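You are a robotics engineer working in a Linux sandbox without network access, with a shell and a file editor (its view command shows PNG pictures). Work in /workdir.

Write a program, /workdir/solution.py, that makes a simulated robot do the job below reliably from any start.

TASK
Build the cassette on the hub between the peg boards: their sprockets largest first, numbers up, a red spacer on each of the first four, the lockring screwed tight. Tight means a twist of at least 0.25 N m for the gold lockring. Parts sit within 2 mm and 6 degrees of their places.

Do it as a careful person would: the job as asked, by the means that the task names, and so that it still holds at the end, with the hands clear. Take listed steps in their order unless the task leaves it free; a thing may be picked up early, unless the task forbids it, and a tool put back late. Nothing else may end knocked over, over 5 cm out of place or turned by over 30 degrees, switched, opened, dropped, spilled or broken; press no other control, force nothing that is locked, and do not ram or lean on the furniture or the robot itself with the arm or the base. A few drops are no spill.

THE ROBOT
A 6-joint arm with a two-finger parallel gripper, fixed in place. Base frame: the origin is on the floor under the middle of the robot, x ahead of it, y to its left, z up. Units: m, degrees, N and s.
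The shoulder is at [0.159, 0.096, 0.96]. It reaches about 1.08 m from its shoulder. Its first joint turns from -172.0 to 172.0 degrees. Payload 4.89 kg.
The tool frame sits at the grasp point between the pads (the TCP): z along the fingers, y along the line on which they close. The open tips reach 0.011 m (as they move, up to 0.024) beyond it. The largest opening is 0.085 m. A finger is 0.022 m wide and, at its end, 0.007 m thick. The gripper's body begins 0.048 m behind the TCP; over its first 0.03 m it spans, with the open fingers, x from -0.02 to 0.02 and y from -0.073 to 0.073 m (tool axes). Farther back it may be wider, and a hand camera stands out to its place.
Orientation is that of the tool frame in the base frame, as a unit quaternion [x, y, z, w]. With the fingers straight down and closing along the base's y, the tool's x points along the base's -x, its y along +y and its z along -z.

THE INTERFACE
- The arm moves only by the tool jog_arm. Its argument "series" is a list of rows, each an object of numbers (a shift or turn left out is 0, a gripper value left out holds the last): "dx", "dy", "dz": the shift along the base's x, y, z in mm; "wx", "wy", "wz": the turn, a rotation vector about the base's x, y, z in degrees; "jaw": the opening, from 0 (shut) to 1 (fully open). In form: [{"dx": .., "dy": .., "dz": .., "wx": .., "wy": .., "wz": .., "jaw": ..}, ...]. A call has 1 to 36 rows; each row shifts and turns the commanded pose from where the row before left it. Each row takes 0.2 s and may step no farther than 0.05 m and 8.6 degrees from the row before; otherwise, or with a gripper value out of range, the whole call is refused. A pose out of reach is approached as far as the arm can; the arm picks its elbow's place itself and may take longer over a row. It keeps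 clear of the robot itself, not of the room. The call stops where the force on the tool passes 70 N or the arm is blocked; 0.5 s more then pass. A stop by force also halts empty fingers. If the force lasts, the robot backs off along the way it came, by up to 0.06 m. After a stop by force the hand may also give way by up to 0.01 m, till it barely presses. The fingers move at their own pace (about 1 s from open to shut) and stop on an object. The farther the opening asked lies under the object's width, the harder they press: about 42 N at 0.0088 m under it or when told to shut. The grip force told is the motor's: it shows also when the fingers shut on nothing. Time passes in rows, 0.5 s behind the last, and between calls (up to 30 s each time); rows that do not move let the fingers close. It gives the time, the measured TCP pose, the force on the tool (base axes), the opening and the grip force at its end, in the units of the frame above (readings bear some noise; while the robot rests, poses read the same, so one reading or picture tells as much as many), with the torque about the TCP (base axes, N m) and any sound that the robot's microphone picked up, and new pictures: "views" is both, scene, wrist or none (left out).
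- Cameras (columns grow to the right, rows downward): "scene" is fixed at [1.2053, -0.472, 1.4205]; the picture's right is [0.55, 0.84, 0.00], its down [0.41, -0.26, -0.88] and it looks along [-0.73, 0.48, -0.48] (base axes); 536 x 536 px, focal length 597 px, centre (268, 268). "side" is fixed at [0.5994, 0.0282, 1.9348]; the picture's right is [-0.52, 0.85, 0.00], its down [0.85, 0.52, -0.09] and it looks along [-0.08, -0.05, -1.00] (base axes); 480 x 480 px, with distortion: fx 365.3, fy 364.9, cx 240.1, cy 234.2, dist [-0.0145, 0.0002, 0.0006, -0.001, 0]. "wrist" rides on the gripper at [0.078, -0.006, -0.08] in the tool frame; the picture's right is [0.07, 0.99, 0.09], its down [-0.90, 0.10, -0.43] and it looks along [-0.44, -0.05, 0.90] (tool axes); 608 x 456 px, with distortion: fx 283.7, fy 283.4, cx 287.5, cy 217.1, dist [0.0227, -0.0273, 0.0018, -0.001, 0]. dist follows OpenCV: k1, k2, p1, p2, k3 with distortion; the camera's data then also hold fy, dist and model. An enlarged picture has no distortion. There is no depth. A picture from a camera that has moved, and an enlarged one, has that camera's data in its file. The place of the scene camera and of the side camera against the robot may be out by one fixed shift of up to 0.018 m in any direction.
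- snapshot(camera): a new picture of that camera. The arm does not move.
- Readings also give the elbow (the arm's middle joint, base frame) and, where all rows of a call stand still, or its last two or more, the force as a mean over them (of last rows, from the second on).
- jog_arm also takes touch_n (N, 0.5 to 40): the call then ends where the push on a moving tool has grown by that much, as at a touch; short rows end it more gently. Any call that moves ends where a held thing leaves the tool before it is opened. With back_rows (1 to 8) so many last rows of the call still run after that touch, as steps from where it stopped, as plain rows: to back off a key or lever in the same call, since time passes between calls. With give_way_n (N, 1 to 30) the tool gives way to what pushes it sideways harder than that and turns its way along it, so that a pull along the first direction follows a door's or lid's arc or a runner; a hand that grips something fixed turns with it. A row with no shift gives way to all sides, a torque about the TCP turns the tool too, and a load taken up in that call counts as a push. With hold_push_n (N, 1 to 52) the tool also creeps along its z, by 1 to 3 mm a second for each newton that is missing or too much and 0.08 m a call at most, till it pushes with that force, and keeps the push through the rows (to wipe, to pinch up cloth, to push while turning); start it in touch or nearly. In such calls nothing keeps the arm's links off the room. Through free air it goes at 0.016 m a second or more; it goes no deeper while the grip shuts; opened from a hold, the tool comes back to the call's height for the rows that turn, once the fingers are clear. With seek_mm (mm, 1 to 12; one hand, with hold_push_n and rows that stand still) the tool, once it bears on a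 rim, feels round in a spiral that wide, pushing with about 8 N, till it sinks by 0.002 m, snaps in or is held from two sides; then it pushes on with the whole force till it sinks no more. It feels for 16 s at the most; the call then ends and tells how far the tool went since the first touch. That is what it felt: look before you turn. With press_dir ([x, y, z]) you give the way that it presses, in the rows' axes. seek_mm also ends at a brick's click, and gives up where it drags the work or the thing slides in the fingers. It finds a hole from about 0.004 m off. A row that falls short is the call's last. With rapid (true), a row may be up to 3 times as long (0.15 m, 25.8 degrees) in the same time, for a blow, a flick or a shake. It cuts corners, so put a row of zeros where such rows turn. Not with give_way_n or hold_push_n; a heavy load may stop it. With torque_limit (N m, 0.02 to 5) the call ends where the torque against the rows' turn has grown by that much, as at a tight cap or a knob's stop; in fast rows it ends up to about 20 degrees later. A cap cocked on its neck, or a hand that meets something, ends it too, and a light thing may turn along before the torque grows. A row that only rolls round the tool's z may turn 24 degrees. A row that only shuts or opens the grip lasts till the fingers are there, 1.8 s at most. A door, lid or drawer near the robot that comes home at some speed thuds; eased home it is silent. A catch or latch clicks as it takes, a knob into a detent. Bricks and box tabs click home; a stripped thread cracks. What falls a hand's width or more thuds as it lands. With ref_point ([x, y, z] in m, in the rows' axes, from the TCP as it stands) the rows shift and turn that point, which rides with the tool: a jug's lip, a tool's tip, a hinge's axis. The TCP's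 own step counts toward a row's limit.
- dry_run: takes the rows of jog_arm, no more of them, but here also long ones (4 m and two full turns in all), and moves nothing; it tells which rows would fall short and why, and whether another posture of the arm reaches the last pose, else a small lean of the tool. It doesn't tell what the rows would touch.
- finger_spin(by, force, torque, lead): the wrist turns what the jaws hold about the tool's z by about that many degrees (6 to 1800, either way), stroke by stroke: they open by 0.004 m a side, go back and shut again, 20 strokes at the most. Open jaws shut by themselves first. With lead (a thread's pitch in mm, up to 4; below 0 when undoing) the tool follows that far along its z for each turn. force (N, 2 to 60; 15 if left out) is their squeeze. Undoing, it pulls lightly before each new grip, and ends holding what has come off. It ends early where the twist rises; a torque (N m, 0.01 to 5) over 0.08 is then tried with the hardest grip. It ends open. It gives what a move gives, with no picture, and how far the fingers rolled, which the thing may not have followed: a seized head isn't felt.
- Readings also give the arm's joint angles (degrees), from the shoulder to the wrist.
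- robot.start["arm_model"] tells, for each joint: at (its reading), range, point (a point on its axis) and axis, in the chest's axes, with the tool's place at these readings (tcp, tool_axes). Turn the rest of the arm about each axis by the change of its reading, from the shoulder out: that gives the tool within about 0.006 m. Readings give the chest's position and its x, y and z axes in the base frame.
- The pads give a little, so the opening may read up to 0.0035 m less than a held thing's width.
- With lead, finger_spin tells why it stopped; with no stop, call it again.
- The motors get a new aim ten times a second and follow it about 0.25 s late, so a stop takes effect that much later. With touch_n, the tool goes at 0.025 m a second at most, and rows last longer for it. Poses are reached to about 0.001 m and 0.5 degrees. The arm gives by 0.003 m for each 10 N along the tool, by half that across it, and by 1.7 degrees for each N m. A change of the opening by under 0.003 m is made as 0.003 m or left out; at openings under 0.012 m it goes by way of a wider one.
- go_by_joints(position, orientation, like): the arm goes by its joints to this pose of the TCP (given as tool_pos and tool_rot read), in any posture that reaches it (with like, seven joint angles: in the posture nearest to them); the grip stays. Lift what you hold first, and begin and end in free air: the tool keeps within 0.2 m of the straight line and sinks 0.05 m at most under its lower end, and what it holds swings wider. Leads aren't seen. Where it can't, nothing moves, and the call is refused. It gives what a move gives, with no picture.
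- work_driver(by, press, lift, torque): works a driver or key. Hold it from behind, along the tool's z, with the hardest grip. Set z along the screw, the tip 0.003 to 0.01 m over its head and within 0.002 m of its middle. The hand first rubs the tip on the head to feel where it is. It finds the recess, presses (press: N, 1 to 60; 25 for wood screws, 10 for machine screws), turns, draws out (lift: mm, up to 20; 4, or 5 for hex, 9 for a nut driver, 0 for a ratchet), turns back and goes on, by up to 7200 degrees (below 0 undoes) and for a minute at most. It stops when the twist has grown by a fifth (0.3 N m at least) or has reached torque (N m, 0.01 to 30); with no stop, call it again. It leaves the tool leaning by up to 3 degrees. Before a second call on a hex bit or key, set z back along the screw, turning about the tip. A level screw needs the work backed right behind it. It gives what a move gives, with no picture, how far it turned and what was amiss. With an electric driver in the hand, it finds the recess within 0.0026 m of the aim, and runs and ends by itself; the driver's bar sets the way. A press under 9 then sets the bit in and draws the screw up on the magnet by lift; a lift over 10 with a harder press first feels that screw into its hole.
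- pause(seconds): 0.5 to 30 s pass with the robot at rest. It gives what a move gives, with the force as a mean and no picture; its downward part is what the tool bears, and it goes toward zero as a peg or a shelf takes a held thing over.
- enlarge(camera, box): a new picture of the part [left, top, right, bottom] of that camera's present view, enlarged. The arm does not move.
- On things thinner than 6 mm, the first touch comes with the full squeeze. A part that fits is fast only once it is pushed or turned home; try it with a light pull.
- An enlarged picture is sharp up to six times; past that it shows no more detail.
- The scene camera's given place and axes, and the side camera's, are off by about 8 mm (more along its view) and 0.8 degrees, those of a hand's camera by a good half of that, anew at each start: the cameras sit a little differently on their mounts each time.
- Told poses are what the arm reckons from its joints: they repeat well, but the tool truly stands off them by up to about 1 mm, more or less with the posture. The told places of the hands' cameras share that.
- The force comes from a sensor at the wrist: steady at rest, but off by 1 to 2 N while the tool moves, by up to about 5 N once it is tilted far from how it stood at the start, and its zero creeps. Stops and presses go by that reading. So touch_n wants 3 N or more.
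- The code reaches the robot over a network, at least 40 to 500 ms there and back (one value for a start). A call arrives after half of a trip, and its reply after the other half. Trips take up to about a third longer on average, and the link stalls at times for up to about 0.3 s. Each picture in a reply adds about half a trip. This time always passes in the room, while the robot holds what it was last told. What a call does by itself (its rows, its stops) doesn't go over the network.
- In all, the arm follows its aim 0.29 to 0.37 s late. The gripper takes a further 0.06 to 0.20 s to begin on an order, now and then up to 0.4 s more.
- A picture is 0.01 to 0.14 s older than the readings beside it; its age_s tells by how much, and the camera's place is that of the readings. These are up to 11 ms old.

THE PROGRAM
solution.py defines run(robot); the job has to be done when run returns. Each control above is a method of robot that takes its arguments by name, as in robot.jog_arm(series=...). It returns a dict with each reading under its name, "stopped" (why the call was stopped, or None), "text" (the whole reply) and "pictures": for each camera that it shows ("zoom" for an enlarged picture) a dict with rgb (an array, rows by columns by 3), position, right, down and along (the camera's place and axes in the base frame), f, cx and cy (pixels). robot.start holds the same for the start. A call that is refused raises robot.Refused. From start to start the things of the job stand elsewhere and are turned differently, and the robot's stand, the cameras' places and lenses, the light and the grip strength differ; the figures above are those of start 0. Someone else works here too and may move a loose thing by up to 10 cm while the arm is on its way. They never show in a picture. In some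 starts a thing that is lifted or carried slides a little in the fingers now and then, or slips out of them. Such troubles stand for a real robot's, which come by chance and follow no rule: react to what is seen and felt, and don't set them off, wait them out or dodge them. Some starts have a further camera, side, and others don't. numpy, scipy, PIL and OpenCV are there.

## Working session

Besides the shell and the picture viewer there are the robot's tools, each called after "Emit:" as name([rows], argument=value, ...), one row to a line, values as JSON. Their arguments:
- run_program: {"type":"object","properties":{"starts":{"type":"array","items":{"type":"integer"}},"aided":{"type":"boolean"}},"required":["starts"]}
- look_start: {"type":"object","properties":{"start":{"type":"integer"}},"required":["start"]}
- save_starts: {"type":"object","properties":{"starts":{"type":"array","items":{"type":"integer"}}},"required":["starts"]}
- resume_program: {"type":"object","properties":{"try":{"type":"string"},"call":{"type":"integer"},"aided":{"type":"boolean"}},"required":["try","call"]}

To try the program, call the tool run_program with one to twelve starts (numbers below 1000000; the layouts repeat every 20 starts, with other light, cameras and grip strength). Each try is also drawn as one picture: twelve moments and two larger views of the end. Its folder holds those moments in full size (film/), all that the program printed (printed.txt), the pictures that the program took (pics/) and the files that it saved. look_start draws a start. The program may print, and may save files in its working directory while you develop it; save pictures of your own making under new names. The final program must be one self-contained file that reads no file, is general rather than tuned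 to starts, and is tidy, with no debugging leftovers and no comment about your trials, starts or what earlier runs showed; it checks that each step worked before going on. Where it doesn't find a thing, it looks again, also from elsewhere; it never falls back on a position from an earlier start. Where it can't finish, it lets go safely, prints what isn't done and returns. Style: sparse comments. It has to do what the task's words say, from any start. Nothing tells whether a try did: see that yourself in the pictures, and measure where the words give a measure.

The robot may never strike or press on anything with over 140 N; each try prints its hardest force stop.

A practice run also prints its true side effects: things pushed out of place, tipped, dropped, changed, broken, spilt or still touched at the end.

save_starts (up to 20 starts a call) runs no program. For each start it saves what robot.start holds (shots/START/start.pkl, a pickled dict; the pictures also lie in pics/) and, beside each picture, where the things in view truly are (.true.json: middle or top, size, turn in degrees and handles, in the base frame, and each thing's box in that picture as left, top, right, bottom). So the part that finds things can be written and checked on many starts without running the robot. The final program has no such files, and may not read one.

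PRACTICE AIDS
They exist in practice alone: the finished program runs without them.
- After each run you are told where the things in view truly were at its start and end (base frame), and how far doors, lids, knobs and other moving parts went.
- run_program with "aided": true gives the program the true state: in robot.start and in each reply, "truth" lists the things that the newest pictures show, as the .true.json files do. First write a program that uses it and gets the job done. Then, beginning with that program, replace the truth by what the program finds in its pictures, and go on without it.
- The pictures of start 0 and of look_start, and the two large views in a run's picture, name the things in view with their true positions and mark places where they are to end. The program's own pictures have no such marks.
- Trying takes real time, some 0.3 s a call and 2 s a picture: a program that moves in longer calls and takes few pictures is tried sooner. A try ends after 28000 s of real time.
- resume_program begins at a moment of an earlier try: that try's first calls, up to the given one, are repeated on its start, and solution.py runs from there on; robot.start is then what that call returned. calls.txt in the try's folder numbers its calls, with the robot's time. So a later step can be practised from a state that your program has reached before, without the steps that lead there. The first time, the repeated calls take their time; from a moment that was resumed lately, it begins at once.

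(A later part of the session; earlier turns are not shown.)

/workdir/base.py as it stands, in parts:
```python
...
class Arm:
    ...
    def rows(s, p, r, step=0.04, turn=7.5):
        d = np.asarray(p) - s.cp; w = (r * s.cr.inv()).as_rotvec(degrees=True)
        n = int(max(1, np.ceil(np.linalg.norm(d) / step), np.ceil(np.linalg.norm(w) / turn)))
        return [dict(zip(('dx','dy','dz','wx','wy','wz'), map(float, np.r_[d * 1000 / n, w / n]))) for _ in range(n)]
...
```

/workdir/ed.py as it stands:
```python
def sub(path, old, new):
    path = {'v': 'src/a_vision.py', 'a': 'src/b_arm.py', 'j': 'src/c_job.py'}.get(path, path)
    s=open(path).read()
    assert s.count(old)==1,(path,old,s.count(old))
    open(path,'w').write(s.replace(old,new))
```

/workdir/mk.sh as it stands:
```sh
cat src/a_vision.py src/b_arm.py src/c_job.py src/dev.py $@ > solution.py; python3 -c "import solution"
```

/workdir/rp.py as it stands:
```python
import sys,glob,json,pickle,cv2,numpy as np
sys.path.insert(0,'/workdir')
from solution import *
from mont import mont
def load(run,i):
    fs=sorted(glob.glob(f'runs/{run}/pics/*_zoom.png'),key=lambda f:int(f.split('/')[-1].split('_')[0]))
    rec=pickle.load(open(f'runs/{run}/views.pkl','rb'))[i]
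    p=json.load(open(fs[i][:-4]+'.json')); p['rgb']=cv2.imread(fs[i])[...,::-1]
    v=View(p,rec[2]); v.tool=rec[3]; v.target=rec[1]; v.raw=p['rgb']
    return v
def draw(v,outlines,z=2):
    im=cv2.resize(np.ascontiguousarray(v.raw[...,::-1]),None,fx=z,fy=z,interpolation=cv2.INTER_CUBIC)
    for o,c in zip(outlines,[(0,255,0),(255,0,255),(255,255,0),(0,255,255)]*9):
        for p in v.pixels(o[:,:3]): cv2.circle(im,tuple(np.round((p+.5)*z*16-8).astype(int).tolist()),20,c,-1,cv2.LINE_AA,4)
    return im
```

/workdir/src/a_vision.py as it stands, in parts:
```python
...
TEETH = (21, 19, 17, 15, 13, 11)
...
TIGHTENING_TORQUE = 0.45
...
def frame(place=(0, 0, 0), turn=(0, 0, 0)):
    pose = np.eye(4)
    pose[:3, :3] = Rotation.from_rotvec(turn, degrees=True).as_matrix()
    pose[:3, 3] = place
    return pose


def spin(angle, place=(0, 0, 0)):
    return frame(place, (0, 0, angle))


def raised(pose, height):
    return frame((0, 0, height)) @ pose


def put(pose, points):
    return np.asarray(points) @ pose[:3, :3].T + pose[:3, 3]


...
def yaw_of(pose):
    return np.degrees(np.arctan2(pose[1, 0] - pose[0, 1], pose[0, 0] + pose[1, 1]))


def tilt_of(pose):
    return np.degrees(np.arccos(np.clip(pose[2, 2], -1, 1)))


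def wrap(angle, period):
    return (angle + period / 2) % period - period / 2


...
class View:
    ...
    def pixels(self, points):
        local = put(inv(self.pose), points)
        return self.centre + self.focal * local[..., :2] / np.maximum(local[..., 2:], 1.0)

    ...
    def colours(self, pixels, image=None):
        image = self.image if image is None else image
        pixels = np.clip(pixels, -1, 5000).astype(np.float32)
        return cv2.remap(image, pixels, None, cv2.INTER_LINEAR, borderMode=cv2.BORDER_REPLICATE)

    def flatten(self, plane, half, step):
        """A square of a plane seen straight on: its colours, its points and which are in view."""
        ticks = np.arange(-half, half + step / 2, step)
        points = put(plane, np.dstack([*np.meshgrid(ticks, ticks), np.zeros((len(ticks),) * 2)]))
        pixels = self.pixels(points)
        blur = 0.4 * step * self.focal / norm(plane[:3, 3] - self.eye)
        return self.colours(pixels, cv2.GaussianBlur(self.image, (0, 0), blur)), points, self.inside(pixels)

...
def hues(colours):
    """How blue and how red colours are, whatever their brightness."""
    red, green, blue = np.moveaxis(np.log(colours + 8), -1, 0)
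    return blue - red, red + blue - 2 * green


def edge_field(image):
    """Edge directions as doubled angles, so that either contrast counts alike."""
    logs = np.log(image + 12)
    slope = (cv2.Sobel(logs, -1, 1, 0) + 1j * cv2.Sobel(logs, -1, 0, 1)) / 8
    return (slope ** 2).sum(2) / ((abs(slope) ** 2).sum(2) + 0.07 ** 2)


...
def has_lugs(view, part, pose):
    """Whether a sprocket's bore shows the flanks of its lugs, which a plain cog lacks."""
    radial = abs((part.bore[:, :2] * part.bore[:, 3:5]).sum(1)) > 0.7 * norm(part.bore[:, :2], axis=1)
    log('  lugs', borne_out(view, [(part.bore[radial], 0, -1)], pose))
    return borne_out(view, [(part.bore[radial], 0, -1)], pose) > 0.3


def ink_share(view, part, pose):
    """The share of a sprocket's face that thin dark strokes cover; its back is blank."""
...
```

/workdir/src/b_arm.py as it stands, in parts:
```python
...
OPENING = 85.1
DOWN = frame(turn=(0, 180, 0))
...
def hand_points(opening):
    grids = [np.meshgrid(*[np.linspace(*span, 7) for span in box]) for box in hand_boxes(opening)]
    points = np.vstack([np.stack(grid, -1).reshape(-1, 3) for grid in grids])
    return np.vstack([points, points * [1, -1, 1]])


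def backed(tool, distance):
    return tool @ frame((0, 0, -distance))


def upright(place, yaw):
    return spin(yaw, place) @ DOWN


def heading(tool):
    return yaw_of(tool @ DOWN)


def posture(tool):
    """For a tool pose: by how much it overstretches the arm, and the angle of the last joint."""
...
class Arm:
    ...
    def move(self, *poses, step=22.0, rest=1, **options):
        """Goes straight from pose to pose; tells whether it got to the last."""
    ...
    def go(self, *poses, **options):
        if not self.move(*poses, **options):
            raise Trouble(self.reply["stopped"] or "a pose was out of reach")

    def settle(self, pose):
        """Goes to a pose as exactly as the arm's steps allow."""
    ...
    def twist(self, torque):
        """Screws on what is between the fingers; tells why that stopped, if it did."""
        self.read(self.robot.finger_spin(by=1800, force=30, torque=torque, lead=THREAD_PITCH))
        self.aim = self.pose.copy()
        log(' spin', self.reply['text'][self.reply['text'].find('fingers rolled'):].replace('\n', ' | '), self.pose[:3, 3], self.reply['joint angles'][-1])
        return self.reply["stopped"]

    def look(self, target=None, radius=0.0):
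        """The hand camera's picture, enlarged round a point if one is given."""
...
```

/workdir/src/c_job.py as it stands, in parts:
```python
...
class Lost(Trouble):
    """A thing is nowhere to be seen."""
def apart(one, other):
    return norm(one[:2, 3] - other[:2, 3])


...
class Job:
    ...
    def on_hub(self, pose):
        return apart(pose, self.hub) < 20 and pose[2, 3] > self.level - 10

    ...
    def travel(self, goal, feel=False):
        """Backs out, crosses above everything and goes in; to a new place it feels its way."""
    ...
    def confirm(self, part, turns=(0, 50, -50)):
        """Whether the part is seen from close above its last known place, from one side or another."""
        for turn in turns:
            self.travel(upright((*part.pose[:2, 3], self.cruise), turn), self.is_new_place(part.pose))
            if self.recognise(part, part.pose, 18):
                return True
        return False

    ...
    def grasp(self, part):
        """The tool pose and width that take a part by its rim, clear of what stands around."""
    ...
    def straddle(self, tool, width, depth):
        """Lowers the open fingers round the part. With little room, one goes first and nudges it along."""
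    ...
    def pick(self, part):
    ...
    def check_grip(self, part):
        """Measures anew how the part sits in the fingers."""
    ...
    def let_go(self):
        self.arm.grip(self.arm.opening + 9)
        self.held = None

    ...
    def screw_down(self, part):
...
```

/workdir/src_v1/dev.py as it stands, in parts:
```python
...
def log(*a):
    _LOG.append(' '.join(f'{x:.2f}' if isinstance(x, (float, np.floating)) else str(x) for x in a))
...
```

View /workdir/view/a.png

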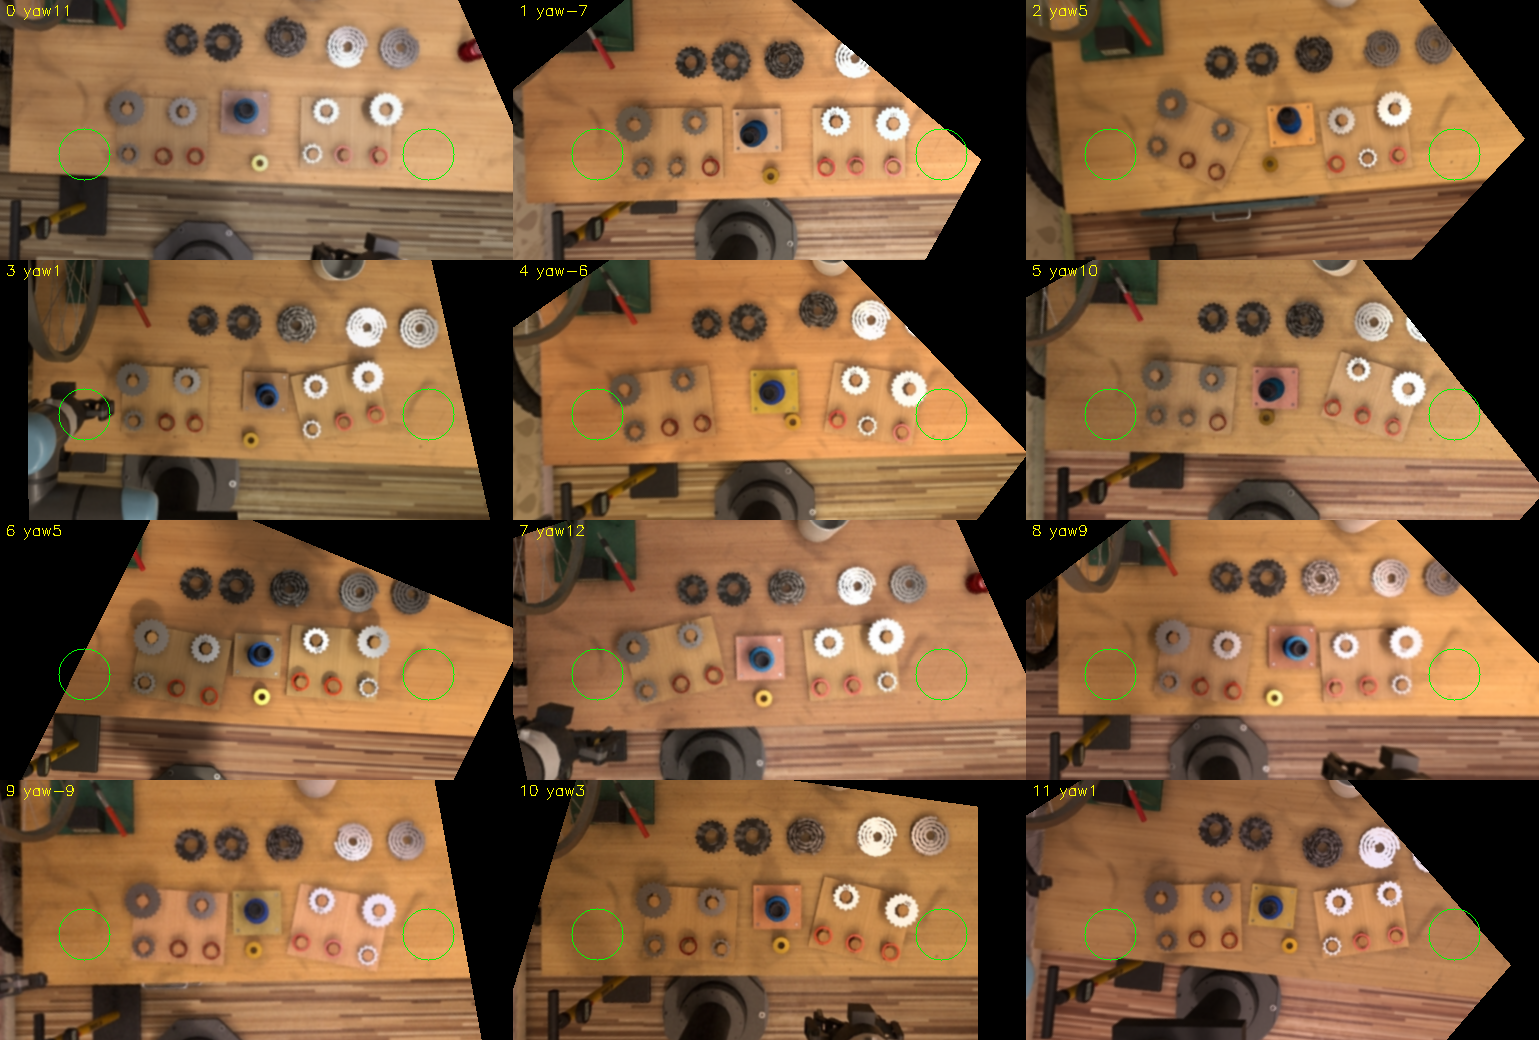

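```bash
cd /workdir && python3 - <<'EOF'
from ed import sub
sub('v','TIGHTENING_TORQUE = 0.45','TIGHTENING_TORQUE = 0.33')
sub('v','''    """How blue and how red colours are, whatever their brightness."""
    red, green, blue = np.moveaxis(np.log(colours + 8), -1, 0)
    return blue - red, red + blue - 2 * green
''','''    """How red, how yellow and how blue colours are, whatever their brightness."""
    red, green, blue = np.moveaxis(np.log(colours + 8), -1, 0)
    return red - green, green - blue, blue - red
''')
sub('v','''def colour_fits(view, part, pose):
    """Whether the face has the part's colour, judged against the wood around it."""
    face = np.median(view.colours(view.pixels(put(pose, part.face))[None])[0], axis=0)
    sample = view.image[::8, ::8].reshape(-1, 3)
    wood = np.median(sample[sample[:, 0] - sample[:, 2] >= np.median(sample[:, 0] - sample[:, 2])], axis=0)
    blue, red = np.subtract(hues(face), hues(wood))
    if part.kind == "spacer":
        return red > 0.3
    if part.kind == "lockring":
        return red < -0.12
''','''def wood_colour(view):
    sample = view.image[::8, ::8].reshape(-1, 3)
    warmth = sample[:, 0] - sample[:, 2]
    return np.median(sample[warmth >= np.median(warmth)], axis=0)


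def colour_fits(view, part, pose, wood):
    """Whether the face has the part's colour, judged against that of the bench."""
    face = np.median(view.colours(view.pixels(put(pose, part.face))[None])[0], axis=0)
    red, yellow, blue = np.subtract(hues(face), hues(wood))
    if part.kind == "spacer":
        return red > 0.35
    if part.kind == "lockring":
        return red < 0.35 and yellow > 0.15
''')
sub('v','blue = hues(image)[0]','blue = hues(image)[2]')
sub('v','''def ink_share(view, part, pose):
    """The share of a sprocket's face that thin dark strokes cover; its back is blank."""
    step = 0.15
    image, points, seen = view.flatten(pose, part.radius, step)
''','''def shows_number(view, part, pose):
    """Whether thin dark strokes show on a sprocket's face; its back is blank."""
    image, points, seen = view.flatten(pose, part.radius, 0.15)
''')
sub('v','''    return np.mean(strokes[face & seen] > 0.13)
''','''    log('  ink', 100 * np.mean(strokes[face & seen] > 0.13))
    return np.mean(strokes[face & seen] > 0.13) > (0.0015 if part.teeth == TEETH[-1] else 0.006)


def clearances(view, plane, half):
    """Points of a plane, each with its distance from the nearest thing or edge."""
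    step = 2.0
    image, points, seen = view.flatten(plane, half, step)
    bare = np.pad((abs(edge_field(image)) < 0.5) & seen, 1).astype(np.uint8)
    return points.reshape(-1, 3), step * cv2.distanceTransform(bare, cv2.DIST_L2, 5)[1:-1, 1:-1].ravel()
''')
sub('v','''        self.pose = None
''','''        self.pose, self.face_up = None, not teeth
''')
sub('j','''colour_fits(view, part, pose))
        if support''','''colour_fits(view, part, pose, self.wood))
        if support''')
sub('j','''        if not (has_lugs if part.teeth else colour_fits)(view, part, pose) and not (part.teeth and self.on_hub(pose)):
            return False
        part.pose = pose
        return True
''','''        if not part.teeth:
            if not colour_fits(view, part, pose, self.wood):
                return False
        elif not self.on_hub(pose):
            if not has_lugs(view, part, pose):
                return False
            part.face_up = shows_number(view, part, pose)
        part.pose = pose
        return True
''')
sub('j','''        view = self.arm.look(middle[:3, 3], half)
''','''        view = self.arm.look(middle[:3, 3], half)
        if self.wood is None:
            self.wood = wood_colour(view)
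''')
sub('j','''if score > 0.3 and colour_fits(view, part, pose)]''','''if score > 0.3 and colour_fits(view, part, pose, self.wood)]''')
sub('j','''        self.travel(middle @ upright((-50, 0, 250), 0) if norm(place) < 800 else
                    upright((*(place * 750 / norm(place)), self.bench + 275), 0))
''','''        self.travel(middle @ upright((-50, 0, 250), 0))
''')
sub('j','self.origin = self.lost_near = None','self.origin = self.lost_near = self.wood = None')
sub('j','''    def grasp(self, part):
''','''    def grasp(self, part, leans, facing):
''')
sub('j','''            for lean in (0, -10, 10, -20, 20, -32, 32):''','''            for lean in leans:''')
sub('j','''                    cost = abs(heading(tool)) / 8 + abs(lean) + 2 * max(0, tilt_of(tool @ DOWN) - 12) + 4 * (full - depth)
''','''                    cost = abs(wrap(heading(tool) - facing, 360)) / 8 + 4 * (full - depth)
                    cost += abs(lean) + 2 * max(0, tilt_of(tool @ DOWN) - 12)
''')
sub('j','if abs(wrist_turn) < 160:','if abs(wrist_turn) < 166:')
sub('j','''    def straddle(self, tool, width, depth):''','''    def straddle(self, tool, width, depth, clearance=4.0):''')
sub('j','''        if room > 6.5:
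            way = [backed(tool, depth + 4), tool]''','''        if room > 6.5 or clearance > 15:
            way = [backed(tool, depth + clearance), tool]''')
sub('j','steps = [(1.6, -4, 6),','steps = [(1.6, -clearance, 6),')
sub('j','''    def pick(self, part):''','''    def pick(self, part, leans=(0, -10, 10, -20, 20, -32, 32), facing=0):''')
sub('j','''self.grasp(part)
''','''self.grasp(part, leans, facing)
        clearance = 4 + 11 * np.tan(np.radians(tilt_of(inv(before) @ tool @ DOWN)))
''')
sub('j','''self.travel(backed(tool, depth + 8), self.is_new''','''self.travel(backed(tool, depth + clearance + 4), self.is_new''')
sub('j','''depth + 1.2 * shallow)
''','''depth + 1.2 * shallow, clearance)
''')
sub('j','arm.go(backed(arm.aim, 12), step=4, rest=0)','arm.go(raised(arm.aim, 12), step=4, rest=0)')
sub('j','self.travel(backed(self.origin, 20), feel=True)','self.travel(raised(self.origin, 14), feel=True)')
sub('j','''    # ---- placing
''','''    # ---- turning over

    def lies_face_down(self, part):
        for turn in (50, -50):
            if not part.face_up:
                self.confirm(part, (turn,))
        return not part.face_up

    def row(self):
        """A frame on the bench amid the pegs, with its y along their rows."""
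        places = np.array([home[:2, 3] for home in self.homes])
        along = np.linalg.svd(places - places.mean(0))[2][0]
        return spin(wrap(np.degrees(np.arctan2(along[1], along[0])) - 90, 180), (*places.mean(0), self.bench))

    def bare_spot(self, part):
        """A place beyond the boards where the part has room to lie."""
        for end in sorted((self.row() @ frame((0, side, 0)) for side in (-450, 450)), key=lambda end: abs(norm(end[:2, 3]) - 740)):
            self.travel(end @ upright((-80, 0, 250), 0))
            points, room = clearances(self.arm.look(end[:3, 3], 170), end, 170)
            best = (np.minimum(room, part.radius + 40) - 0.2 * norm(points - end[:3, 3], axis=1)).argmax()
            log('FLIP spot', points[best] - end[:3, 3], room[best], posture(upright(points[best] + [0, 0, 50], 0))[0])
            if room[best] > part.radius + 20 and posture(upright(points[best] + [0, 0, 50], 0))[0] < 0:
                return spin(yaw_of(end), points[best])
        raise Lost(f"there is no room to turn the {part.name} over")

    def lay_on(self, part, peg):
        arm = self.arm
        seat = spin(yaw_of(DOWN @ self.held), peg[:3, 3])
        self.travel(raised(seat, 20) @ inv(self.held))
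        self.check_grip(part)
        arm.settle(raised(seat, 8) @ inv(self.held))
        arm.move(seat @ inv(self.held), step=1, touch_n=4)
        self.let_go(part)

    def turn_over(self, part):
        """One step of it: the sprocket goes onto a tall peg, or from there onto its edge, to tip over."""
        pegs = [home for home in self.homes if home[2, 3] > self.bench + 40
                and all(other.pose is None or apart(other.pose, home) > 30 for other in self.waiting[1:])]
        if not pegs:
            raise Lost(f"there is no free peg to turn the {part.name} over from")
        peg = min(pegs, key=lambda home: home[1, 3])
        log('FLIP', part.name, part.pose[:3, 3] - peg[:3, 3], tilt_of(part.pose))
        if norm((part.pose - peg)[:3, 3]) > 8:
            self.pick(part)
            return self.lay_on(part, peg)
        tool = self.bare_spot(part) @ frame((0.7 * part.radius, 0, 0), (0, -46, 0)) @ DOWN
        self.pick(part, (60,), yaw_of(self.row()) + 180)
        edge, hand = put(tool @ self.held, part.rim[:, :3]), put(tool, hand_points(OPENING))
        self.travel(raised(tool, self.bench + 45 - edge[:, 2].min()))
        self.arm.move(raised(tool, self.bench + max(2 - edge[:, 2].min(), 8 - hand[:, 2].min())), step=3, touch_n=4)
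        self.let_go(part)
        self.travel(backed(self.arm.aim, 70), feel=True)
        part.pose, self.lost_near = None, tool[:2, 3]

    # ---- placing
''')
sub('j','''    def let_go(self):
        self.arm.grip''','''    def let_go(self, part):
        part.pose = self.arm.pose @ self.held
        self.arm.grip''')
sub('j','''        part.pose = arm.pose @ self.held
        self.let_go()
''','''        self.let_go(part)
''')
sub('j','''        self.let_go()
        part.pose = self.seat_of''','''        self.let_go(part)
        part.pose = self.seat_of''')
sub('j','''        self.travel(backed(self.arm.aim, 70), feel=True)
''','''        self.arm.go(backed(self.arm.aim, 70), step=6)
''')
sub('j','''        for _ in range(4):
            stop = arm.twist(TIGHTENING_TORQUE)
            if stop:
                self.tight = "torque asked" in stop
                break
''','''        for torque in (TIGHTENING_TORQUE, TIGHTENING_TORQUE, 0.9 * TIGHTENING_TORQUE):
            self.twists += 1
            if self.twists > 6:
                raise Lost("the lockring does not come tight")
            stop = arm.twist(torque)
            if stop:
                self.tight = "torque asked" in stop
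                break
''')
sub('j','''        self.tight = False
''','''        self.tight, self.twists = False, 0
''')
sub('j','''                    self.screw_down(part)
''','''                    self.screw_down(part)
                elif self.lies_face_down(part):
                    self.turn_over(part)
''')
sub('j','above < 5 and','above < 5.5 and')
EOF
cat > src/drop.py <<'EOF'


_carry, _install, _screw = Job.carry, Job.install, Job.screw_down
def _carry2(self, goal):
    part = self.waiting[0]
    if getattr(part, 'dropped', False):
        return _carry(self, goal)
    part.dropped = True
    real, arm = self.arm.robot, self.arm
    rng = np.random.default_rng(int(abs(self.hub[0, 3]) * 1000) + len(self.stack))
    class Proxy:
        def jog_arm(_, series, **k):
            arm.robot = real
            series = [dict(r) for r in (series + [{'dx': 0.0}] * 4)[:36]]
            n = int(rng.integers(0, len(series) - 6))
            series[n]['jaw'] = min(1, (arm.opening + 8) / 85)
            series[n + 5]['jaw'] = 0
            log('DROP', part.name, n, 'of', len(series) - 6)
            r = dict(real.jog_arm(series=series, **k))
            r['stopped'] = 'dropped'
            return r
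    arm.robot = Proxy()
    _carry(self, goal)
class _Skip(Exception): pass
def _screw2(self, part): raise _Skip()
def _install2(self, part):
    try:
        _install(self, part)
    except _Skip:
        pass
    except Trouble as t:
        log('CRASH gave up', t)
        print('gave up:', t)
        part.height, part.teeth = 0, 0
Job.carry, Job.install, Job.screw_down = _carry2, _install2, _screw2
EOF
sh mk.sh src/drop.py; cat > t9.py <<'EOF'
from rp import *
ims=[]
for run,i,c in (('009_start6',11,(660,-430,886)),('008_start3',12,(500,-570,877)),('009_start13',11,(520,-420,885))):
    v=load(run,i); im,pts,seen=v.flatten(frame(c),170,2.0); p,r=clearances(v,frame(c),170)
    r=r.reshape(seen.shape); ims.append(np.vstack([im[...,::-1],np.dstack([np.where(r>0,60+r*2.5,0)]*3)]))
cv2.imwrite('view/a.png',cv2.resize(np.hstack(ims).clip(0,255).astype(np.uint8),None,fx=2,fy=2))
EOF
OMP_NUM_THREADS=1 python3 t9.py
```

```text
(no output)
```

View /workdir/view/a.png

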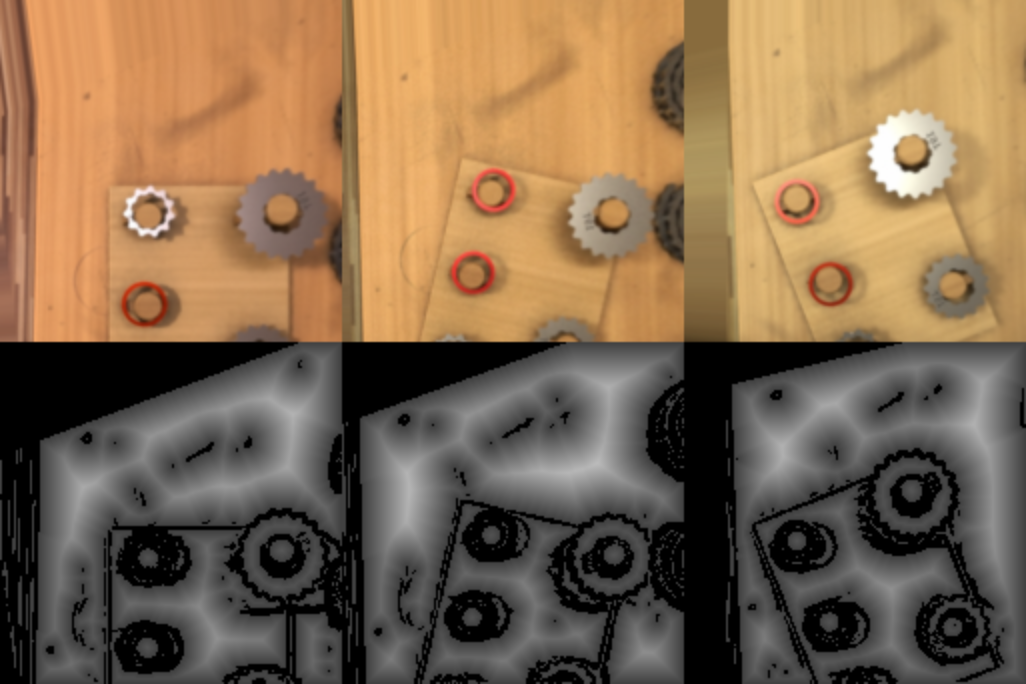

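```bash
cd /workdir && python3 - <<'EOF'
from ed import sub
sub('v','''    bare = np.pad((abs(edge_field(image)) < 0.5) & seen, 1).astype(np.uint8)
''','''    _, labels, stats, _ = cv2.connectedComponentsWithStats((abs(edge_field(image)) > 0.75).astype(np.uint8))
    bare = np.pad(((labels == 0) | (stats[labels, 4] < 50)) & seen, 1).astype(np.uint8)
''')
sub('j','''            best = (np.minimum(room''','''            room = np.min([room] + [norm(points[:, :2] - home[:2, 3], axis=1) - 45 for home in self.homes], axis=0)
            best = (np.minimum(room''')
EOF
sh mk.sh src/drop.py; cat >> t9.py <<'EOF'
print([im[171:].max()/2.5-24 for im in ims])
EOF
OMP_NUM_THREADS=1 python3 t9.py
```

```text
[74.69459, 87.87598, 64.725586]
```

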